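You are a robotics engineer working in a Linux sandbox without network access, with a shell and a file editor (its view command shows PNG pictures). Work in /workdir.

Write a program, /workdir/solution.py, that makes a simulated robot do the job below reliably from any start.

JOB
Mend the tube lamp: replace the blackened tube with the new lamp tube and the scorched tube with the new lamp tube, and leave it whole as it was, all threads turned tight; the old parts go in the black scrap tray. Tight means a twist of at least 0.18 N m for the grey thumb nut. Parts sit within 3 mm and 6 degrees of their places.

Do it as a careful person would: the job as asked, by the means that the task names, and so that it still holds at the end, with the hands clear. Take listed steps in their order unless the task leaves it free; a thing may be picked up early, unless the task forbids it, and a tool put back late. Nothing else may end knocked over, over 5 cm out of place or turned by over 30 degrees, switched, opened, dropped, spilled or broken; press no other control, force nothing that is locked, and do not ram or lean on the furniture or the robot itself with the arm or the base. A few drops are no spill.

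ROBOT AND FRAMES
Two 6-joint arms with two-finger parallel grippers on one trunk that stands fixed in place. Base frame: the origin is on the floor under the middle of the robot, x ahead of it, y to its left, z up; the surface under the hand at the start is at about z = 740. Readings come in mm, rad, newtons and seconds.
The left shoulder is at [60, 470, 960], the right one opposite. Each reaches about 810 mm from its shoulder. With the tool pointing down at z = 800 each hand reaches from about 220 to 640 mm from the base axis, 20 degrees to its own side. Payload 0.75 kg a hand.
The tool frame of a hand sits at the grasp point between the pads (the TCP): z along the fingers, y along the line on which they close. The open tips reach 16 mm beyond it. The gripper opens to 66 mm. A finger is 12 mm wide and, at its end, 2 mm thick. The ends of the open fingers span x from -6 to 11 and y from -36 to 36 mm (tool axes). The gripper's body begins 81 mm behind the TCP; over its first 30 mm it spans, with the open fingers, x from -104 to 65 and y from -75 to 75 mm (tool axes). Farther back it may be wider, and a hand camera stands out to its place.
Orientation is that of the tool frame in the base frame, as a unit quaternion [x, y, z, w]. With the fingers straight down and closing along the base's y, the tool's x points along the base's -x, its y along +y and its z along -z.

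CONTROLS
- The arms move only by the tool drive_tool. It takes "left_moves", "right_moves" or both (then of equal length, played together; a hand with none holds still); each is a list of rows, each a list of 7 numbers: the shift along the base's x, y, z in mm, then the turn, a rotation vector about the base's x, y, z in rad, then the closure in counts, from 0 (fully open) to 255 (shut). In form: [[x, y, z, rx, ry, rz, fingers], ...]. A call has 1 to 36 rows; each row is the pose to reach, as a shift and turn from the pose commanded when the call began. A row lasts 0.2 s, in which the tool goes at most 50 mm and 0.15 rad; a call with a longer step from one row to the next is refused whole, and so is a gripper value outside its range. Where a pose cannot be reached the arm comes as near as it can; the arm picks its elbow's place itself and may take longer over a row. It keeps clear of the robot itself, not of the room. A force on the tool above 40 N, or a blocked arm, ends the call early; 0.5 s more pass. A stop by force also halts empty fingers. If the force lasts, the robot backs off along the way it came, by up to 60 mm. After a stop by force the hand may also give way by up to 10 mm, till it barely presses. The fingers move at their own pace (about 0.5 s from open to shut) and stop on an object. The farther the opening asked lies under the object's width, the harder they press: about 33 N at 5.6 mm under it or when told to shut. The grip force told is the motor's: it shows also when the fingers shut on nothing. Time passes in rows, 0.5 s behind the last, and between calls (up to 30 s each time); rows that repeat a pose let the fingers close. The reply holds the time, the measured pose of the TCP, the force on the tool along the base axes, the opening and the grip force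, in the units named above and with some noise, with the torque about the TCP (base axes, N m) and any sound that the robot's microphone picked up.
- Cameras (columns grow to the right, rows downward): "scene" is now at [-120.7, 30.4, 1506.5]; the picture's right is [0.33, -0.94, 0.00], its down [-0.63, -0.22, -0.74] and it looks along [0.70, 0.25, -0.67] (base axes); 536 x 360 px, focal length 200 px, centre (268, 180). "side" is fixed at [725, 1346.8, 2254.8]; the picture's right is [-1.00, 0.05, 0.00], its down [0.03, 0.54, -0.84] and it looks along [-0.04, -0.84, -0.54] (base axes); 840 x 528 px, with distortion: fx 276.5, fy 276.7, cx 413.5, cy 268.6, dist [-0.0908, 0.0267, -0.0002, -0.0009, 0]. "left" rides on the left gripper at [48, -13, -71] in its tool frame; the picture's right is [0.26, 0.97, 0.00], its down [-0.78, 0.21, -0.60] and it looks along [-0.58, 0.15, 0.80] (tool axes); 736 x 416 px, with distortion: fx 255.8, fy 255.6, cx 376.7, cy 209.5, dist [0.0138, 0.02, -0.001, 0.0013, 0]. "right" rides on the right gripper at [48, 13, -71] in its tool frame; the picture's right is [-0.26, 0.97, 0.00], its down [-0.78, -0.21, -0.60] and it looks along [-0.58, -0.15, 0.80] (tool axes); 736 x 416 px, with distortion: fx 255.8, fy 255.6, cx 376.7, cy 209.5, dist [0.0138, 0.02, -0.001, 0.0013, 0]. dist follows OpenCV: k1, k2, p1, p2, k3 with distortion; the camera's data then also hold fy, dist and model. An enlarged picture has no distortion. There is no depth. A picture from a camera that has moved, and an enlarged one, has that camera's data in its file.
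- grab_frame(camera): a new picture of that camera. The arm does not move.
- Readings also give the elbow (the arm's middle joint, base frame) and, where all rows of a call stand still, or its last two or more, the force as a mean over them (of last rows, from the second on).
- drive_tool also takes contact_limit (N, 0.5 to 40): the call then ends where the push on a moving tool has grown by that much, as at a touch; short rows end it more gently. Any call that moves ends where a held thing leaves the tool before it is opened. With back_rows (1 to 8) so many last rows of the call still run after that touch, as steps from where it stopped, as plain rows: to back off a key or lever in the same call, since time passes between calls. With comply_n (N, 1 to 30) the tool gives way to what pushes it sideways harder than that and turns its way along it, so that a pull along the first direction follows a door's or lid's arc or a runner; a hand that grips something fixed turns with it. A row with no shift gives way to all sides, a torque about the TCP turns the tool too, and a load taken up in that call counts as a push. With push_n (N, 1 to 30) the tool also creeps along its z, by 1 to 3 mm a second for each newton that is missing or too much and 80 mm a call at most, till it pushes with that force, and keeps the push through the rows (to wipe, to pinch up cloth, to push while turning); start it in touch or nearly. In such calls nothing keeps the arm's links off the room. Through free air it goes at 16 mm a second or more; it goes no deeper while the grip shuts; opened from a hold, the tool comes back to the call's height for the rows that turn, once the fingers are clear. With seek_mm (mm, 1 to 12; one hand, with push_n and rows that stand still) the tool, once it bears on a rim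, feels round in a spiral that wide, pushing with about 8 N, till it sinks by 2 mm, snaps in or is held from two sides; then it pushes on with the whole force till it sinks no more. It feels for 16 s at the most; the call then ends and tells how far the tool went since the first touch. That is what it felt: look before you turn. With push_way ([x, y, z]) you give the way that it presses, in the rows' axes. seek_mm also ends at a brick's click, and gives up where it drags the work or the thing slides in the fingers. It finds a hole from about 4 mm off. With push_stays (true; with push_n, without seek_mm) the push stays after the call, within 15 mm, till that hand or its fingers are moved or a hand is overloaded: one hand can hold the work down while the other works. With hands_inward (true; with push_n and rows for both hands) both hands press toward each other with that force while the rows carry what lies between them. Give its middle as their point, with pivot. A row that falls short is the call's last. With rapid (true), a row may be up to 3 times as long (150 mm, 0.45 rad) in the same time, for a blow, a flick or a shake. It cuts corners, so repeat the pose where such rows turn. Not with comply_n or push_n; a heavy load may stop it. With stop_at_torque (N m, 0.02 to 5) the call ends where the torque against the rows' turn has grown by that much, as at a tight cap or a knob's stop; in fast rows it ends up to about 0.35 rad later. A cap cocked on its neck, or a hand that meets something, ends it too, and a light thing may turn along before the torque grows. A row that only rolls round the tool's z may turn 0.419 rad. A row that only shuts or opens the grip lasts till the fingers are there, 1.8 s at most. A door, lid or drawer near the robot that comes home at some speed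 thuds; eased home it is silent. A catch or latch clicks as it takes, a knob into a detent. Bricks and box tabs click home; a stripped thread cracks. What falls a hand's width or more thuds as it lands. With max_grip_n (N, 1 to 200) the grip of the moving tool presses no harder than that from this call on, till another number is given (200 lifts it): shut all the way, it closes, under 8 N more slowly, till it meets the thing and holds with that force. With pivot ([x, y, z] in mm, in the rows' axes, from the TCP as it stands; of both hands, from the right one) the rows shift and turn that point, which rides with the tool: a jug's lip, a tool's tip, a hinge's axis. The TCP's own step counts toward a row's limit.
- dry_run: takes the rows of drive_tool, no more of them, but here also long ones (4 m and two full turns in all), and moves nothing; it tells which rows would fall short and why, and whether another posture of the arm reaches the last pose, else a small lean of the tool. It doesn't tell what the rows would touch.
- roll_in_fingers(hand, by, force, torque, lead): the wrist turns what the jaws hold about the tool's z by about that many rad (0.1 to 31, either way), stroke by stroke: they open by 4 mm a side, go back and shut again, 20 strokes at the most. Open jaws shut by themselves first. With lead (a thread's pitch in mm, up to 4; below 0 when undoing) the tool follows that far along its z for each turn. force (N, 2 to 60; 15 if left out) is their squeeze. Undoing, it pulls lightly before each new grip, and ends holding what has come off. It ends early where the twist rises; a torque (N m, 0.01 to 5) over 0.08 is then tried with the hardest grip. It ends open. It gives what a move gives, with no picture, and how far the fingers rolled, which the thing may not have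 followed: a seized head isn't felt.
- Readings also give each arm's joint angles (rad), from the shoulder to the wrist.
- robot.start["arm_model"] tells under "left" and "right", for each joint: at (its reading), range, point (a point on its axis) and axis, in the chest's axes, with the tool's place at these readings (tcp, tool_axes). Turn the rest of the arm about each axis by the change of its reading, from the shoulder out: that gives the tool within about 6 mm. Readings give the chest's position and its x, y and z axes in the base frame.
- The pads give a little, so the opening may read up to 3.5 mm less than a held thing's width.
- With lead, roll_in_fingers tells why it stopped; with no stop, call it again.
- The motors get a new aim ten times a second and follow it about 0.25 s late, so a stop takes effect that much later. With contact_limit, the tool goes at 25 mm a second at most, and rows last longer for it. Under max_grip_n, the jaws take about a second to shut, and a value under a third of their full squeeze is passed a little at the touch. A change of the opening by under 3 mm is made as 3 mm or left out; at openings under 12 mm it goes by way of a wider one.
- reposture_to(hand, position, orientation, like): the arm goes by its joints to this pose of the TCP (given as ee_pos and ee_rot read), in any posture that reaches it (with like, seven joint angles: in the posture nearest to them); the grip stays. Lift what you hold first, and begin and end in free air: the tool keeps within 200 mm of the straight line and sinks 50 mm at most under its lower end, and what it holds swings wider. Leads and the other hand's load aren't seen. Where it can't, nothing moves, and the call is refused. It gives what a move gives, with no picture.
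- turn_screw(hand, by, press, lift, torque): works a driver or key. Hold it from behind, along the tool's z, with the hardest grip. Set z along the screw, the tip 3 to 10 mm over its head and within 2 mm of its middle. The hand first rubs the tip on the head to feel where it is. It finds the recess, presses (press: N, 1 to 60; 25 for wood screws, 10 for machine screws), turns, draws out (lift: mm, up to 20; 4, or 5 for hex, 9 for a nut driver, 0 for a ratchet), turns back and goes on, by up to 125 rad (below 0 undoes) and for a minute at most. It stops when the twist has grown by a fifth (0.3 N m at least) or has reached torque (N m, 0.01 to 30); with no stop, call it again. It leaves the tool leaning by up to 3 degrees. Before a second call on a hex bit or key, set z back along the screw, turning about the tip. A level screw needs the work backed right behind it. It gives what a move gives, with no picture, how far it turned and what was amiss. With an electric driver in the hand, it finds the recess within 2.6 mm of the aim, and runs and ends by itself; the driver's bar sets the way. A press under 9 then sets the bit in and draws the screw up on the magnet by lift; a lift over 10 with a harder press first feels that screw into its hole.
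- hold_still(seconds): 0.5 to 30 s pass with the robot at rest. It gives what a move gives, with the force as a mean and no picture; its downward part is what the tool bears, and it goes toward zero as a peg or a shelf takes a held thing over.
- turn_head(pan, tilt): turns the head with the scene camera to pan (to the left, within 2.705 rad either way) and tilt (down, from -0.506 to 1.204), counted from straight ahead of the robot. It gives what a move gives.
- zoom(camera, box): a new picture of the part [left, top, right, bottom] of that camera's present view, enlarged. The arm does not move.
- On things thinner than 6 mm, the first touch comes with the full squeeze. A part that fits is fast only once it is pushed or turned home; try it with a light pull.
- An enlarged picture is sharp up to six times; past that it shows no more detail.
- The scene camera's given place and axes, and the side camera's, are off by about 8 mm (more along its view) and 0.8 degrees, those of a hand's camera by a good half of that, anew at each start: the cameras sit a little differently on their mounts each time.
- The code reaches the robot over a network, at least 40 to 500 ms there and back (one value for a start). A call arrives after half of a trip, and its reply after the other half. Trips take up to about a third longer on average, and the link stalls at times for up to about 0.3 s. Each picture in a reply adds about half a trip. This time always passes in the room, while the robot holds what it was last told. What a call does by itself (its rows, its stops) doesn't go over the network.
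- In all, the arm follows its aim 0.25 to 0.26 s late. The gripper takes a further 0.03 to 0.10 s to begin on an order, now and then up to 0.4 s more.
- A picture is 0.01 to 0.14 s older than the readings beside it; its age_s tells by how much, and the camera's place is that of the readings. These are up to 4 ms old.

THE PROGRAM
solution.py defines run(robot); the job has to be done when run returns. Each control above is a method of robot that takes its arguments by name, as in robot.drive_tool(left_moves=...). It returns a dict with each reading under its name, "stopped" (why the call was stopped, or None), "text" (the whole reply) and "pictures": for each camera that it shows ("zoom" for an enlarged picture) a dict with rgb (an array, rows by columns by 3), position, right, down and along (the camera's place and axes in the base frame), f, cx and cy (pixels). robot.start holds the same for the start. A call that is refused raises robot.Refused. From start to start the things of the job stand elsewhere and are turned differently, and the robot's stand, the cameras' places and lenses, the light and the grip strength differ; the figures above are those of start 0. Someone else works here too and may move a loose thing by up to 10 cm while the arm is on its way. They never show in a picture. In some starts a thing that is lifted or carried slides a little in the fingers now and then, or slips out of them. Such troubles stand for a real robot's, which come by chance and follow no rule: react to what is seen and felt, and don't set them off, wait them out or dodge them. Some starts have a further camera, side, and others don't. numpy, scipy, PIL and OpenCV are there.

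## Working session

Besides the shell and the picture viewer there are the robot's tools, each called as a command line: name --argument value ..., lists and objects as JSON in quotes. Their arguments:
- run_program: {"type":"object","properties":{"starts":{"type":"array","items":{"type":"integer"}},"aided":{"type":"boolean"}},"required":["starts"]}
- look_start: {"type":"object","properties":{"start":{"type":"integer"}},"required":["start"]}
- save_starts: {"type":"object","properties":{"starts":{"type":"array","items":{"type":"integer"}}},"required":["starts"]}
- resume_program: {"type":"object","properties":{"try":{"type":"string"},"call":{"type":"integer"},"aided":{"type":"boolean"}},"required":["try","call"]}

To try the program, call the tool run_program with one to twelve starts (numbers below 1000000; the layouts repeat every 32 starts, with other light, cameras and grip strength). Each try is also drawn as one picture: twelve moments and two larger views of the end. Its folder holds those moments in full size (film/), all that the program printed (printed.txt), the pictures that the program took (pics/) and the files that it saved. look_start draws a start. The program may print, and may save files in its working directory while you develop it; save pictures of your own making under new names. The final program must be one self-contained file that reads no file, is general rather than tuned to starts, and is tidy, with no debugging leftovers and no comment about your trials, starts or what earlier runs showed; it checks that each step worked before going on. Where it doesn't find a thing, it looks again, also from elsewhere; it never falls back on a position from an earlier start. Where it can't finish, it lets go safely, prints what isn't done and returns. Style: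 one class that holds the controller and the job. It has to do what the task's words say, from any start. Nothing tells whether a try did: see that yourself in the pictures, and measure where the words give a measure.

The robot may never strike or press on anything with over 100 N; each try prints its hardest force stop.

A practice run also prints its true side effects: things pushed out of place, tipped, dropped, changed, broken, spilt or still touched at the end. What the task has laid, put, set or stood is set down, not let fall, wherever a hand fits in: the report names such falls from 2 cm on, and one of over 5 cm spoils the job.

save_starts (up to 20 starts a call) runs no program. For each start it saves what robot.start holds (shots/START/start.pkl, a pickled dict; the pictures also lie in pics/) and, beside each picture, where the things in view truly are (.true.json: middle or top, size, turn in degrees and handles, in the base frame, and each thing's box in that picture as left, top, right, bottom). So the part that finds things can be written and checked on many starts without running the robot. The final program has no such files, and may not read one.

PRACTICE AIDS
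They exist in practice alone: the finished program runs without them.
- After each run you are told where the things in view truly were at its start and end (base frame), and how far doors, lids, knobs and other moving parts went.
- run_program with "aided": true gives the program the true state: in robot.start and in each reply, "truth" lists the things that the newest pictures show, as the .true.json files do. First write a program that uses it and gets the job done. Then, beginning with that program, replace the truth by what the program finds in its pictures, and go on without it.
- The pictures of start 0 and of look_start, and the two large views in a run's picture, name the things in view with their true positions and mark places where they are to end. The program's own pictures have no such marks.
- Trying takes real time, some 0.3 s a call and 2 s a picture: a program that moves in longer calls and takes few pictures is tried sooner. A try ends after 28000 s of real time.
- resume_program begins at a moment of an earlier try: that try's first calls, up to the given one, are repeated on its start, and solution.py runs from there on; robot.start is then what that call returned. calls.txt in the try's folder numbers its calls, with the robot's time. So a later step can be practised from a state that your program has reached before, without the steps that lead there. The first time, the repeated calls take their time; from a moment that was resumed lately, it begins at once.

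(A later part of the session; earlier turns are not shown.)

```bash
cd /workdir && grep -B14 -A12 "gap 7.3 short 0.3" runs/044_start214/out.txt | grep -v "loose " | cut -c1-150 | sed 's/ Tz=.* w=/ w=/'; echo; awk '/CHECKPOINT hood/{p=1} p' runs/044_start219/out.txt | grep " r on stud\| r started\|r pulled" | sed 's/.*r \(on stud\|started\|pulled\).*p=\(\[[^]]*\]\).*/\1 \2/' | sed 's/on stud//' | tr -d '\n'
```

```text
  [709] r fix nut share 0.96 sup 33 sc 23 cov 0.95 sp 0.4 moved [0.1 0.2 0.6] [-0. -0. -0.]
  [711] r fix nut share 1.00 sup 41 sc 30 cov 1.00 sp 0.4 moved [ 1. -1. -1.] [-0.  0. -0.]
  [713] r fix nut share 0.93 sup 39 sc 28 cov 0.93 sp 0.3 moved [ 0.  -0.   0.9] [ 0. -0. -0.]
[714] r closed in t=1690 p=[-0.8 -0.5 -0.5] F=[ 3.8  0.7 -4.8] w=44.4 f=0.1
[715] r grasped nut t=1692 p=[ 2.6 -0.5 20.2] F=[ 5.5  2.5 -0.1] w=24.9 f=22.0
  [717] r held nut share 0.94 sup 33 sc 23 cov 0.79 sp 0.3 moved [ 0.3 -0.6  0.7] [-0.2 -0.2 -0. ]
  [719] r fix lamp share 0.98 sup 159 sc 112 cov 0.47 sp 0.2 moved [-0.6  1.1  1.4] [-0.  -0.4 -0.2]
  [721] r held nut share 0.94 sup 33 sc 24 cov 0.79 sp 0.3 moved [-0.1 -0.3  0.5] [ 0.1 -0.1  0. ]
  [722] r refine lamp share 0.98 sup 148 sc 104 cov 0.43 sp 0.2 moved [-0.4  0.3  0.1] [0.  0.1 0. ]
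  [724] r refine lamp share 1.00 sup 31 sc 24 cov 0.08 sp 1.0 moved [0.2 0.3 0. ] [ 0.1  0.3 -0.1]
[729] r over stud t=1718 p=[ -0.1   0.3 -16.7] F=[-0.8 -1.8 -3.3] w=24.9 f=21.6
[730] r on stud t=1721 p=[-0.   0.7 -5.3] F=[-4.7 -7.9  3.5] w=24.6 f=21.4
[732] r started t=1727 p=[-0.4  0.6 -5.2] F=[5.9 6.9 0.8] w=24.4 f=21.1
[734] r pulled: gap 7.3 short 0.3 share 0.91 61 0.8 t=1728 p=[-1.7 -1.  32.3] F=[-0.7 -1.2 -2.8] w=24.4 f=21.3
  [737] r held nut share 0.91 sup 31 sc 23 cov 0.74 sp 0.6 moved [ 2.  -0.6  0.6] [ 0.4  6.2 -0. ]
  [738] r refine lamp share 0.96 sup 146 sc 101 cov 0.42 sp 0.2 moved [ 0.  -0.  -0.4] [-0.1 -0.4  0.2]
  [740] r refine lamp share 0.97 sup 30 sc 22 cov 0.08 sp 1.0 moved [-0.1 -0.2  0.5] [ 0.   0.4 -0.1]
[741] r over stud t=1747 p=[  0.3   0.5 -14.9] F=[0.8 1.4 2. ] w=24.4 f=21.5
[742] r on stud t=1749 p=[-0.3  0.6 -7.4] F=[0.6 2.6 3.5] w=24.4 f=20.9
[744] r started t=1754 p=[-0.7  0.6 -5.4] F=[6.1 8.8 0.4] w=24.4 f=21.0
[746] r pulled: gap 11.2 short -3.7 share 0.93 63 0.7 t=1756 p=[-0.7 -1.5 35.6] F=[-1.7 -3.7 -2.3] w=24.4 f=20.8
  [749] r held nut share 0.91 sup 31 sc 22 cov 0.74 sp 0.5 moved [-0.3 -0.5  0.3] [ 0.1 -0.   0. ]
  [750] r refine lamp share 0.98 sup 144 sc 101 cov 0.41 sp 0.2 moved [ 0.2  0.2 -0.4] [-0.1 -0.4  0.1]
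  [752] r refine lamp share 1.00 sup 31 sc 24 cov 0.08 sp 1.0 moved [-0.1 -0.   0.4] [ 0.1  0.4 -0.1]
[756] r over stud t=1779 p=[ -0.    0.4 -16.2] F=[-1.4 -1.2  1.6] w=24.4 f=21.0

 [  0.6  -0.6 -10.4] [  2.6   1.  -10.2] [  2.6  -0.6 -10.2] [  1.6  -2.5 -10.4] [  0.5  -1.2 -10.3] [  0.5   0.5 -10.4] [  1.5   0.4 -10.2] [  1.9  -0.9 -11. ] [  3.7   1.1 -10.9] [  4.2  -0.9 -10.6] [  3.8  -1.3 -10.8] [  3.1  -3.3 -10.8] [  1.1  -2.  -10.7] [-0.7 -0.5 -9.9] [ -0.9   0.3 -10.8] [  0.2   1.5 -10.9] [  0.2   2.  -10.8] [  2.4   0.9 -10.8] [  1.4  -0.9 -10.8] [  1.9   0.9 -10.7] [  2.3  -1.1 -11.1] [  1.7  -2.3 -10.8] [ -0.6  -0.4 -10.1] [ -0.6   0.2 -10. ] [  1.6   0.9 -11. ] [  1.7  -0.2 -10.7] [  2.5   1.4 -10.6] [  2.1  -1.  -10.5] [  1.8  -2.2 -10.8] [ -0.6  -1.2 -10.1] [-1.5 -0.3 -5.5]started [-1.1 -0.9 -4.5]pulled [-4.7 -0.6 27. ]
```

```bash
cd /workdir && wc -l src/*.py && cat src/g_job.py
```

```text
   254 src/a_geo.py
   273 src/b_vision.py
   171 src/c_models.py
   381 src/d_ctl.py
   248 src/e_find.py
   179 src/f_plan.py
   638 src/g_job.py
  2144 total

    # ---- the lamp as a whole

    def drag_lamp(self, goal):
        """Slide the closed lamp over the table by its handle, which takes most of its weight."""
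        lamp = self.lamp
        arm, grip = self.choose_grip(self.hood, resting(lamp), goal)
        self.close_in(arm, lamp, grip, 40)
        self.hood.pose = lamp.pose
        self.grasp(arm, self.hood)
        target = shift(z=lamp.pose[2, 3] - goal[2, 3]) @ goal @ inverse(arm.held)
        try:
            self.move(arm, shift(z=4) @ self.tool(arm), speed=15, free=False, force=7 * Z)
            self.show(arm, "unloaded", lamp.pose @ inverse(arm.held))  #D
            extra = np.zeros(6)
            for _ in range(3):
                aim = shift(*extra[:2], 4) @ about(target[:3, 3], rotation(extra[5] * Z)) @ target
                self.move(arm, aim, speed=35, spin=0.15, free=False, force=7 * Z)
                rest = difference(target, self.tool(arm))
                self.show(arm, f"dragged {np.degrees(rest[5]):.1f}", target)  #D
                if norm(rest[:2]) < 5 and abs(rest[5]) < 0.04:
                    break
                extra += np.clip(0.7 * rest, -np.array([10, 10, 0, 0, 0, 0.03]), [10, 10, 0, 0, 0, 0.03])
            self.move(arm, shift(z=target[2, 3] - 1 - self.tool(arm)[2, 3]) @ self.tool(arm), speed=15, free=False)
        finally:
            lamp.pose = self.tool(arm) @ arm.held
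        self.let_go(arm, 26)
        self.move(arm, shift(z=60) @ self.tool(arm), speed=60)
        if not self.refine(arm, lamp, 40, (10, 10, 2.5, 0.5, 0.5, 6)):
            self.find(arm, lamp)
        self.park(arm)

    def make_plate(self, name, shape, box, grip_level, **handling):
        return make_thing(name, shape, box, self.lamp.pose, squeeze=200, mounted=True, slip=(5, 0.7, 3, 1.5, 3, 1),
                          grips=[pinch(grip_level * Z, heading, lean) for heading in (0, 180) for lean in LEANS],
                          tilts=TILTS, shuns=(self.stock, self.scrap), **handling)

    def arrange_bench(self):
        """Bring the lamp to where the arms can work on it, if it isn't there, and choose places for its plates."""
        self.hood = self.make_plate("hood", hood_model(), HOOD_BOX, 119, width=17.5, floors=(0, -88.5), way=HOOD_WAY,
                                    bare=open_lamp(reflector=True), covered=closed_lamp())
        self.reflector = self.make_plate("reflector", reflector_model(), REFLECTOR_BOX, 88.5, width=7.2,
                                         floors=(0, 30, -37.5, -57), way=REFLECTOR_WAY,
                                         bare=open_lamp(range(4)), covered=self.hood.bare)
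        self.home = self.lamp.pose
        for stay in (50, 150, 250, 1e4):
            plan = self.plan_bench(stay)
            print("plan", None if plan.lamp is None else difference(plan.lamp, resting(self.lamp)), plan.hood[:2, 3], plan.gap, plan.spare)  #D
            if plan.lamp is None:
                break
            self.attempt(self.drag_lamp, plan.lamp)
        self.hood.place = plan.hood
        self.reflector.place = self.reflector_place()

    def put_lamp_home(self):
        for _ in range(3):
            off = difference(self.home @ shift(y=33), resting(self.lamp) @ shift(y=33))
            if norm(off[:2]) < 20 and abs(off[5]) < 0.14:
                break
            self.attempt(self.drag_lamp, self.home)

    def hold_lamp(self, socket, brace):
        """Press the lamp onto the table with the right hand, and brace it by so many N toward its rear."""
        arm, lamp = self.right, self.lamp
        self.hover(arm, lamp, inverse(lamp.pose) @ self.aimed(arm, apply(lamp.pose, [70, 50, 95]), 230), 44)
        grip = self.holder_grip(socket, brace)
        if grip is None:
            return self.park(arm)
        self.travel(arm, shift(z=45) @ lamp.pose @ grip)
        self.refine(arm, lamp, 12, (3, 3, 2, 0.4, 0.4, 1))
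        self.grip(arm, 0, 200)
        self.move(arm, shift(z=8) @ lamp.pose @ grip, speed=50)
        self.settle(arm, shift(z=8) @ lamp.pose @ grip, 1.2)
        self.move(arm, shift(z=-3) @ lamp.pose @ grip, speed=20, free=False)
        self.press(arm, -23 * Z)
        self.press(arm, -23 * Z + brace * lamp.pose[:3, 1])
        self.show(arm, "holding", lamp.pose @ shift(*grip[:3, 3]))  #D
        if norm(difference(self.tool(arm), lamp.pose @ grip)[:3]) > 14:
            raise InterruptedError("the right hand slid off the lamp")

    def release_lamp(self):
        """Take the left hand out of the way, and then the right one off the lamp."""
        self.park(self.left)
        self.relax(self.right)
        self.move(self.right, shift(z=30) @ self.tool(self.right), speed=60)

    # ---- nuts

    def make_nut(self, side):
        """The nut on one side of the lamp, with the arm that turns it: the left one unless the right reaches better."""
        left, right = np.minimum(self.nut_margins(self.lamp.pose, side), 0.2)
        return make_thing("nut", nut_model(), NUT_BOX, self.lamp.pose, width=NUT_WIDTH, squeeze=25, mounted=True,
                          slip=(2, 1, 2, 1, 1, 0.1), floors=(0, FLANGE + 3), swing=0, side=side, height=0.0,
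                          arm=self.right if right > left + 0.01 else self.left)

    def stud(self, arm, side):
        return facing(arm, self.lamp.pose @ shift(side * STUD_X, 0, FLANGE))

    def plan_strokes(self, nut):
        """The headings between which the wrist can turn on a nut's stud."""
        arm, headings = nut.arm, np.arange(-178, 179, 2.0)
        poses = np.array([self.stud(arm, nut.side) @ turn(Z, heading) @ NUT_GRIP for heading in headings])
        first, *_, last = headings[abs(solve(arm, poses)[:, 5] - arm.offsets[5]) < JOINT_HIGH[5] - 0.04]
        return Record(arm=arm, side=nut.side, first=first, last=last, span=(last - first) / 360, grip=NUT_GRIP)

    def on_stud(self, plan, heading, height):
        return self.stud(plan.arm, plan.side) @ shift(z=height) @ turn(Z, heading) @ plan.grip

    def stroke(self, plan, start, end, height, rise=0.0):
        """Joint angles that carry the fingers round the stud."""
        count = int(abs(end - start) / 22) + 3
        shares = np.cumsum(np.minimum(np.minimum(np.arange(1, count + 1), np.arange(count, 0, -1)), 2.5))
        return [solve(plan.arm, self.on_stud(plan, start + s * (end - start), height + s * rise)) - plan.arm.offsets
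                for s in shares / shares[-1]]

    def nut_comes_off(self, plan, heading, height):
        """Pull on the nut; if it holds, the lamp's side comes up with it."""
        arm = plan.arm
        self.move(arm, self.on_stud(plan, heading, height + 8), speed=30, free=False)
        view = self.look(arm)
        fit = locate(view, self.lamp.shape, resting(self.lamp), (4, 4, 5, 1.5, 2, 1.5), 15)
        gap = (view.tool @ inverse(plan.grip))[2, 3] - apply(fit.pose, [plan.side * STUD_X, 0, FLANGE])[2] - height
        short = self.on_stud(plan, heading, height + 8)[2, 3] - view.tool[2, 3]
        self.show(arm, f"pulled: gap {gap:.1f} short {short:.1f} share {fit.share:.2f} {fit.support:.0f} {fit.spread[2]:.1f}", self.stud(arm, plan.side))  #D
        return (gap if fit.share > 0.7 and fit.spread[2] < 2.5 else 5) - 2 * max(short, 0) > 2

    def undo_nut(self, nut):
        """Turn a nut off its stud; it ends in the fingers."""
        plan = self.plan_strokes(nut)
        arm, lamp = plan.arm, self.lamp
        self.close_in(arm, lamp, inverse(lamp.pose) @ self.on_stud(plan, 0, nut.height + 1), 44)
        self.play(arm, self.stroke(plan, 0, plan.first, nut.height + 1), rapid=True)
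        while nut.height < 11:
            self.refine(arm, lamp, 12, (2, 2, 1, 0.3, 0.3, 1))
            self.settle(arm, self.on_stud(plan, plan.first, nut.height), 1.2)
            self.play(arm, 0.0, self.stroke(plan, plan.first, plan.last, nut.height, plan.span),
                      rapid=True, max_grip_n=25)
            self.show(arm, f"undone {nut.height + plan.span:.2f}", self.stud(arm, nut.side))  #D
            if abs(self.width(arm) - nut.width) > 3.5:
                nut.pose, nut.mounted = self.stud(arm, nut.side), nut.height < 4 or self.width(arm) > 8
                raise InterruptedError("the fingers missed the nut")
            nut.height += plan.span
            if nut.height > 4 and self.nut_comes_off(plan, plan.last, nut.height):
                arm.thing, arm.held, nut.mounted = nut, inverse(NUT_GRIP), False
                self.move(arm, self.on_stud(plan, plan.last, 30), speed=40)
                return self.play(arm, self.stroke(plan, plan.last, 0, 30), rapid=True)
            self.play(arm, self.on_stud(plan, plan.last, nut.height), 44.0,
                      self.stroke(plan, plan.last, plan.first, nut.height), rapid=True)
        raise RuntimeError("a nut doesn't come off")

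    def take_nut(self, nut):
        """Get a nut squarely into the fingers; one that can only be had at a slant is first moved to a better place."""
        arm = nut.arm
        for _ in range(3):
            if not arm.thing:
                nut.pose = facing(arm, nut.pose)
                self.hover(arm, nut, NUT_GRIP @ shift(z=-70), 44)
                nut.pose = facing(arm, nut.pose)
                self.pick(arm, nut, self.nut_grip(nut))
            if arm.held[2, 2] < -0.97:
                arm.held = shift(*arm.held[:3, 3]) @ turn(Y, 180)
                return
            self.put_down(arm, self.nut_place(arm))
        raise InterruptedError("the nut can't be taken squarely")

    def remove_nut(self, nut):
        if nut.mounted:
            self.undo_nut(nut)
        self.take_nut(nut)
        self.put_down(nut.arm, self.nut_place(nut.arm))
        self.set_loose(nut, True)
        self.park(nut.arm)

    def find_stud(self, plan, nudges):
        """Set the nut down here and there on the stud's end; give its height once it has sunk over it, else None."""
        arm, top = plan.arm, 12.0
        for nudge in nudges:
            self.settle(arm, shift(*nudge) @ self.on_stud(plan, plan.last, top + 3), 0.5)
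            self.show(arm, "over stud", self.on_stud(plan, plan.last, 0))  #D
            self.move(arm, shift(*nudge) @ self.on_stud(plan, plan.last, 4.5), speed=12, free=False)
            self.show(arm, "on stud", self.on_stud(plan, plan.last, 0))  #D
            height = difference(self.tool(arm), self.on_stud(plan, plan.last, 0))[2]
            if height < top - 2.6:
                return height
            top = max(top, height)
        return None

    def start_nut(self, nut):
        """Set a nut on its stud and turn it until it holds."""
        plan = self.plan_strokes(nut)
        arm, lamp = plan.arm, self.lamp
        self.take_nut(nut)
        self.hover(arm, lamp, inverse(lamp.pose) @ self.on_stud(plan, 0, 45))
        for radius, count in ((1.3, 6), (2.4, 10), (1.3, 6)):
            self.move(arm, self.on_stud(plan, 0, 18), speed=50)
            self.fix_held(arm)
            self.refine(arm, lamp, 12, (3, 3, 2, 0.4, 0.4, 1))
            plan.grip = shift(*-(NUT_GRIP @ arm.held)[:3, 3]) @ NUT_GRIP
            self.play(arm, self.stroke(plan, 0, plan.last, 17), rapid=True)
            self.refine(arm, lamp, 12, (2, 2, 1, 0.3, 0.3, 1))
            heading, height = plan.last, self.find_stud(plan, [ZERO, *ring(0, radius, count)["points"]])
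            if height is not None:
                self.play(arm, self.stroke(plan, plan.last, plan.first, min(height, 7) - 3.2, -plan.span), rapid=True)
                self.show(arm, "started", self.on_stud(plan, plan.first, 0))  #D
                heading = plan.first
                if not self.nut_comes_off(plan, heading, 5.5):
                    self.move(arm, self.on_stud(plan, heading, 5.5), speed=30, free=False)
                    nut.mounted, nut.height = True, 5.5
                    self.set_loose(nut, False)
                    return self.leave_nut(arm)
            self.move(arm, self.on_stud(plan, heading, 18), speed=30)
        raise InterruptedError("the nut doesn't take the thread")

    def leave_nut(self, arm):
        self.let_go(arm, 20)
        self.move(arm, shift(z=45) @ self.tool(arm), speed=60, free=False)

    def run_nut_down(self, nut):
        """Turn a nut down its stud with a light grip, which slips before the thread can suffer."""
        plan = self.plan_strokes(nut)
        arm, lamp, heading = plan.arm, self.lamp, 0
        self.close_in(arm, lamp, inverse(lamp.pose) @ self.on_stud(plan, 0, nut.height + 1), 44)
        for _ in range(int(nut.height / plan.span) + 1):
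            self.play(arm, 44.0, self.stroke(plan, heading, plan.last, nut.height + 1), rapid=True)
            self.refine(arm, lamp, 12, (2, 2, 1, 0.3, 0.3, 1))
            self.settle(arm, self.on_stud(plan, plan.last, nut.height), 1.2)
            if abs(self.grip(arm, 0, 12) - nut.width) > 3.5:
                raise InterruptedError("the fingers missed the nut")
            top, nut.height, heading = nut.height, max(nut.height - plan.span, 0), plan.first
            try:
                self.play(arm, self.stroke(plan, plan.last, plan.first, top, nut.height - top), rapid=True)
            except InterruptedError:
                break
            self.show(arm, f"done up {top - plan.span:.2f} twist {self.twist(arm):.2f}", self.stud(arm, nut.side))  #D
            if self.twist(arm) > 0.11:
                break
        self.leave_nut(arm)

    def tighten_nut(self, nut):
        """Turn a nut on in small steps with the full grip; tell whether it has got tight.

        The wrist's friction blurs the twist, so only what holds over three steps in a row counts."""
        plan = self.plan_strokes(nut)
        arm, lamp = plan.arm, self.lamp
        self.close_in(arm, lamp, inverse(lamp.pose) @ self.on_stud(plan, 15, 0.5), 44)
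        self.move(arm, self.on_stud(plan, 10, 0.5))
        idle, twists, reached = max(self.twist(arm), 0), [0, 0], 0
        if abs(self.grip(arm, 0, 200) - nut.width) > 3.5:
            raise InterruptedError("the fingers missed the nut")
        for heading in range(8, -50, -2):
            self.move(arm, self.on_stud(plan, heading, 0.5), free=False)
            twists.append(self.twist(arm) - idle)
            reached = max(reached, min(twists[-3:]))
            self.show(arm, f"tighten {heading:.1f} twist {twists[-1]:.2f} idle {idle:.2f}", self.stud(arm, nut.side))  #D
            if reached >= FIRM:
                break
        self.leave_nut(arm)
        return reached >= TIGHT

    def refit_nut(self, nut):
        if not nut.mounted:
            self.start_nut(nut)
        for _ in range(4):
            self.run_nut_down(nut)
            if self.tighten_nut(nut):
                return self.park(nut.arm)
        raise InterruptedError("the nut doesn't get tight")

    # ---- hood and reflector

    def remove_plate(self, plate):
< truncated lines 281-342 >
...n't go down")
        self.let_go(arm)
        plate.level, arm.rise = TABLE, rise
        self.set_loose(plate, False)
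        if not self.plate_sits(arm, plate):
            raise InterruptedError(f"the {plate.name} doesn't sit in its place")
        plate.mounted, lamp.shape = True, plate.covered
        self.park(arm)

    # ---- tubes

    def make_tube(self, name, pose):
        return make_thing(name, tube_model(), TUBE_BOX, pose, width=BASE_WIDTH, squeeze=200, slip=(0.7, 4, 4, 4, 1, 1),
                          floors=(14, 80), swing=180, tilts=[-10 * X, 10 * X], droop=shift())

    def spent_sockets(self):
        """The sockets of the blackened and of the scorched tube, told by the colour of the glass near the base."""
        arm, lamp, colours = self.left, self.lamp, {}
        for x in (-40, 40, 0):
            self.hover(arm, lamp, pinch([x, 30, 170], 90, 15), OPEN)
            view = self.look(arm)
            for k, socket in enumerate(SOCKETS):
                points = [[s * 7.2, y, 4] for s in SIDES for y in range(-53, -29, 3)]
                colours.setdefault(k, []).extend(sample(view, apply(lamp.pose @ socket, points)))
            if min(map(len, colours.values())) > 10:
                shades = np.array([np.percentile(colours[k], 35, axis=0) for k in range(4)])
                order = np.argsort(shades.mean(1))
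                print("shades", shades.ravel())  #D
                if shades[order[1]].mean() < 0.8 * shades[order[2]].mean():
                    self.park(arm)
                    return sorted(order[:2], key=lambda k: tint(shades[k]).sum())
        raise RuntimeError("the spent tubes can't be told from the sound ones")

    def sight_tube(self):
        """Look afresh at the tube in the left hand, whose plug may be hidden, and at the lamp."""
        arm = self.left
        arm.thing.shape = tube_model(with_plug=False)
        self.fix_held(arm)
        arm.thing.shape = tube_model()
        self.refine(arm, self.lamp, 15, (4, 4, 2, 0.5, 0.5, 1.5))

    def tube_offset(self, socket, point=ZERO):
        """Where a point of the tube in the left hand is now seen from its seat."""
        self.sight_tube()
        return apply(inverse(self.lamp.pose @ SOCKETS[socket]) @ self.tool(self.left) @ self.left.held, point) - point

    def at_socket(self, socket, *offset):
        return self.lamp.pose @ SOCKETS[socket] @ shift(*offset) @ inverse(self.left.held)

    def draw_out(self, tube):
        """Take the tube in the left hand from its socket out of the lamp."""
        arm, socket = self.left, tube.socket
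        self.move(arm, self.at_socket(socket, 0, -18, 0), speed=15, free=False)
        self.settle(arm, self.at_socket(socket, 0, -18, 0), 1.5)
        tube.socket = None
        self.move(arm, self.at_socket(socket, 0, -18, 30), self.at_socket(socket, 0, -18, 70), speed=40)

    def pull_tube(self, tube, socket):
        arm, lamp = self.left, self.lamp
        self.hold_lamp(socket, 4)
        self.close_in(arm, lamp, SOCKETS[socket] @ BASE_GRIP, 44)
        self.filled.discard(socket)
        lamp.shape = open_lamp(self.filled)
        tube.pose = lamp.pose @ SOCKETS[socket] @ tube.droop
        self.grasp(arm, tube)
        pulled = shift(*-18 * lamp.pose[:3, 1]) @ self.tool(arm)
        self.move(arm, pulled, speed=10 + 20 * self.tries, free=False, force=-4 * Z)
        offset = self.tube_offset(socket)
        self.show(arm, f"pulled {offset}", lamp.pose)  #D
        self.tubes("pulled")  #D
        if offset[1] > -4:
            raise InterruptedError(f"the {tube.name} is still in its socket")
        tube.mounted, tube.socket, tube.level = False, socket, TABLE + 21
        self.draw_out(tube)
        self.release_lamp()

    def hand_over(self, tube):
        """The right hand takes the tube by its glass, from the side away from the left hand."""
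        giver, taker = self.left, self.right
        self.travel(taker, HANDOVER @ GLASS_GRIP @ shift(z=-150))
        self.grip(taker, 56)
        self.travel(giver, HANDOVER @ inverse(giver.held))
        self.fix_held(giver)
        tube.pose = self.tool(giver) @ giver.held
        for back, reach in ((90, 70), (35, 25)):
            self.move(taker, tube.pose @ GLASS_GRIP @ shift(z=-back), speed=60)
            view = self.look(taker)
            fit = locate(view, tube.shape, tube.pose, np.array((10, 10, 10, 3, 3, 3)) * back / 90, reach)
            self.debug("offered", view, tube.shape, fit, tube.pose)  #D
            if fit.share < 0.5:
                raise InterruptedError(f"the right hand doesn't see the {tube.name}")
            tube.pose = fit.pose
        self.move(taker, tube.pose @ GLASS_GRIP, speed=30)
        self.settle(taker, tube.pose @ GLASS_GRIP, 1.2)
        self.show(taker, "at glass", tube.pose @ GLASS_GRIP)  #D
        if abs(self.grip(taker, 0, 15) - GLASS_WIDTH) > 3.5:
            self.grip(taker, 56)
            self.move(taker, self.tool(taker) @ shift(z=-100), speed=60)
            raise InterruptedError(f"the right hand missed the {tube.name}")
        taker.thing, giver.thing, tube.width = tube, None, self.width(taker)
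        taker.held = between_pads(inverse(self.tool(taker)) @ tube.pose @ turn(Y, 180))
        self.grip(giver, 50)
        self.move(giver, self.tool(giver) @ shift(z=-70), speed=60)
        self.park(giver)

    def retrieve_tube(self, tube):
        """Pick up an old tube that has come to lie somewhere, with the hand that reaches it better."""
        tube.width = BASE_WIDTH
        self.find(min(self.arms, key=lambda arm: norm(tube.pose[:3, 3] - arm.shoulder)), tube)
        options = [(self.right, pinch([0, -12, -7], heading, lean)) for lean in (0, 25) for heading in (90, -90)]
        arm, grip = max(options + [(self.left, BASE_GRIP)],
                        key=lambda option: min(self.lifted_margin(option[0], resting(tube) @ option[1]), 0.1))
        self.park(self.arms[arm is self.left])
        self.pick(arm, tube, grip)

    def discard_tube(self, tube, socket, lane):
        if tube.mounted:
            self.pull_tube(tube, socket)
        if not self.holder_of(tube):
            self.retrieve_tube(tube)
        if self.left.thing:
            self.hand_over(tube)
        arm, tray = self.right, self.scrap
        self.fix_held(arm)
        self.find(arm, tray)
        lies = [tray.pose @ shift(24 * lane, 0, 14) @ turn(Z, yaw) @ shift(y=63) for yaw in (0, 180)]
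        self.put_down(arm, max(lies, key=lambda lie: self.margin(arm, lie @ inverse(arm.held))), 9)
        self.set_loose(tube, True)
        self.find(arm, tray)
        ends = apply(inverse(tray.pose) @ tube.pose, [[0, -140, 0], [0, 13, 0]])
        print("   in the tray", ends.ravel())  #D
        if (abs(ends) > [46, 100, 27]).any():
            raise InterruptedError(f"the {tube.name} doesn't lie in the scrap tray")
        self.park(arm)

    def push_tube_home(self, socket):
        """Push the tube, more briskly each time, till it is heard to snap in."""
        arm = self.left
        for beyond in (0, 4, 7, 10, 12, 14, 16, 18, 20):
            ahead = self.lamp.pose[:3, 1]
            if beyond:
                self.move(arm, self.at_socket(socket, 0, -8, 0), speed=10, free=False)
            force = min(10 + beyond / 5, 5500 / (waist_lever(arm, self.lamp.pose @ SOCKETS[socket]) + 1))
            self.shove(arm, self.at_socket(socket, 0, -1, 0), (beyond + 1) * ahead, force * ahead - 2 * Z)
            self.sight_tube()
            self.show(arm, f"push {beyond} {(inverse(self.lamp.pose @ SOCKETS[socket]) @ self.tool(arm) @ arm.held)[:3, 3]}", self.lamp.pose)  #D
            if "snap" in self.replies:
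                return
        raise InterruptedError("the new tube doesn't latch")

    def tube_droops(self, socket):
        """A tube that hasn't latched creeps out of its socket and droops."""
        view = self.look(self.left)
        seat = locate(view, self.lamp.shape, self.lamp.pose, (4, 4, 2, 0.5, 0.5, 1.5), 15).pose @ SOCKETS[socket]
        shape = tube_model(with_plug=False)
        fit = best_of(locate(view, shape, pose, (1, 2, 0.7, 1.5, 0.5, 1), 8) for pose in (seat, seat @ DROOP))
        offset = inverse(seat) @ fit.pose
        print("   seated?", offset[:3, 3], np.degrees(rotvec(offset)), round(fit.score))  #D
        return fit.score > 10 and offset[1, 3] < -2.5 and rotvec(offset)[0] > 0.035

    def enter_socket(self, tube, socket):
        """Lead the plug into its socket, which leaves it little play in height; the aim learns from each miss."""
        arm, aim, plug = self.left, ZERO, 13 * Y
        self.hover(arm, self.lamp, SOCKETS[socket] @ shift(0, -18, 70) @ inverse(arm.held))
        self.move(arm, self.at_socket(socket, 0, -18, 32), speed=50)
        self.sight_tube()
        self.settle(arm, self.at_socket(socket, 0, -18, 30), 1.2)
        tube.socket = socket
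        self.move(arm, self.at_socket(socket, 0, -18, 1), speed=25)
        self.sight_tube()
        for x, z, _ in np.tile(NUDGES * [1.5, 0.8, 0], (2, 1)):
            target = np.array([x, 0, z + 0.3])
            self.move(arm, self.at_socket(socket, *target + aim - 21 * Y), speed=20, free=False)
            for y, gain in ((-14, 0.8), (-6, 0.4)):
                self.move(arm, self.at_socket(socket, *target + aim + y * Y), speed=10, free=False)
                offset = self.tube_offset(socket, plug)
                self.show(arm, f"entering {offset} aim {aim}", self.lamp.pose)  #D
                aim = np.clip(aim - gain * (offset - target) * [1, 0, 1], -4, 4)
            if offset[1] > -9:
                self.move(arm, self.at_socket(socket, 0, -1, 0), speed=10, free=False, force=5 * self.lamp.pose[:3, 1])
                if self.tube_offset(socket)[1] > -5:
                    return
        raise InterruptedError("the new tube doesn't enter its socket")

    def fit_tube(self, tube, socket):
        arm, lamp = self.left, self.lamp
        if not tube.mounted:
            if not arm.thing:
                self.pick(arm, tube, BASE_GRIP)
                self.move(arm, within_reach(arm, shift(z=100) @ self.tool(arm)))
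            self.hold_lamp(socket, -4)
            self.replies = ""
            self.enter_socket(tube, socket)
            self.push_tube_home(socket)
            tube.mounted, tube.socket, tube.droop = True, None, DROOP
            self.set_loose(tube, False)
            self.let_go(arm, 13)
            self.move(arm, shift(z=25) @ self.tool(arm), speed=50)
            self.tubes("let go")  #D
        else:
            self.hover(arm, lamp, shift(z=25) @ SOCKETS[socket] @ BASE_GRIP, 44)
        droops = self.tube_droops(socket)
        self.move(arm, shift(z=35) @ self.tool(arm), speed=50)
        self.release_lamp()
        if droops:
            self.pull_tube(tube, socket)
            raise InterruptedError("the new tube didn't stay in")
        self.filled.add(socket)
        lamp.shape = open_lamp(self.filled)

    # ---- the job

    def holder_of(self, thing):
        return next((arm for arm in self.arms if arm.thing is thing), None)

    def set_loose(self, thing, loose):
        """Note whether a thing lies about on the table."""
        self.loose = [other for other in self.loose if other is not thing] + [thing] * loose

    def withdraw(self, arm):
        """Take a hand off the work; it keeps what it carries."""
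        if arm.thing and arm.thing.socket is not None:
            self.draw_out(arm.thing)
        elif not arm.thing or arm.thing.mounted:
            self.let_go(arm, 13 if self.reading[arm.name + "_finger_force"] > 3 and self.width(arm) > 4 else 0)
        here = self.tool(arm)
        self.move(arm, within_reach(arm, shift(z=max(900 - here[2, 3], 5)) @ here), speed=50, free=False)
        if not arm.thing or not hasattr(arm.thing, "grips"):
            self.park(arm)

    def stand_back(self):
        """Withdraw both hands; the right one goes first if the left can't."""
        try:
            self.withdraw(self.left)
        except InterruptedError:
            self.withdraw(self.right)
            self.withdraw(self.left)
        else:
            self.withdraw(self.right)

    def attempt(self, step, *arguments):
        """Do a step; after a mishap, stand back and try again."""
        for count in range(6):
            self.tries = count
            try:
                if count:
                    self.stand_back()
                return step(*arguments)
            except InterruptedError as mishap:
                print("Trying again:", mishap)
        raise RuntimeError("a step failed six times")

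    def open_up(self):
        self.nuts = [self.make_nut(side) for side in SIDES]
        for nut in self.nuts:
            self.attempt(self.remove_nut, nut)
        self.checkpoint("nuts")  #D
        for plate in (self.hood, self.reflector):
            self.attempt(self.remove_plate, plate)

    def change_tubes(self):
        spares = [self.make_tube("new tube", self.stock.pose @ slot) for slot in SLOTS]
        self.loose += spares
        sockets = self.attempt(self.spent_sockets)
        for name, socket, spare, lane in zip(("blackened tube", "scorched tube"), sockets, spares, SIDES):
            old = self.make_tube(name, self.lamp.pose @ SOCKETS[socket])
            old.mounted = True
            self.attempt(self.discard_tube, old, socket, lane)
            self.attempt(self.fit_tube, spare, socket)
            self.checkpoint(name[:5])  #D
        for arm in self.arms:
            self.park(arm)

    def close_up(self):
        for plate in (self.reflector, self.hood):
            self.attempt(self.refit_plate, plate)
            self.checkpoint(plate.name)  #D
        for nut in self.nuts:
            self.attempt(self.refit_nut, nut)

    def give_up(self):
        """Lay down what the hands carry and take them clear."""
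        for step in (self.stand_back, *[partial(self.lay_aside, arm) for arm in self.arms]):
            try:
                step()
            except TROUBLES as trouble:
                print("While letting go:", trouble)

    def lay_aside(self, arm):
        if arm.thing:
            self.put_down(arm, self.bare_place(arm))
        self.park(arm)

    def mend(self):
        steps = [(self.survey, "find the lamp"), (self.map_table, "find the trays"), (self.arrange_bench, "make room"),
                 (self.open_up, "open the lamp"), (self.change_tubes, "change the tubes"),
                 (self.close_up, "close the lamp"), (self.put_lamp_home, "put the lamp back in its place")]
        for k, (step, _) in enumerate(steps):
            try:
                step()
                self.checkpoint(step.__name__)  #D
            except TROUBLES as trouble:
                traceback.print_exc(file=sys.stdout)  #D
                print(f"Stopped because {trouble}. Not done: {'; '.join(words for _, words in steps[k:])}.")
                return self.give_up()
        print("The lamp is mended.")
```

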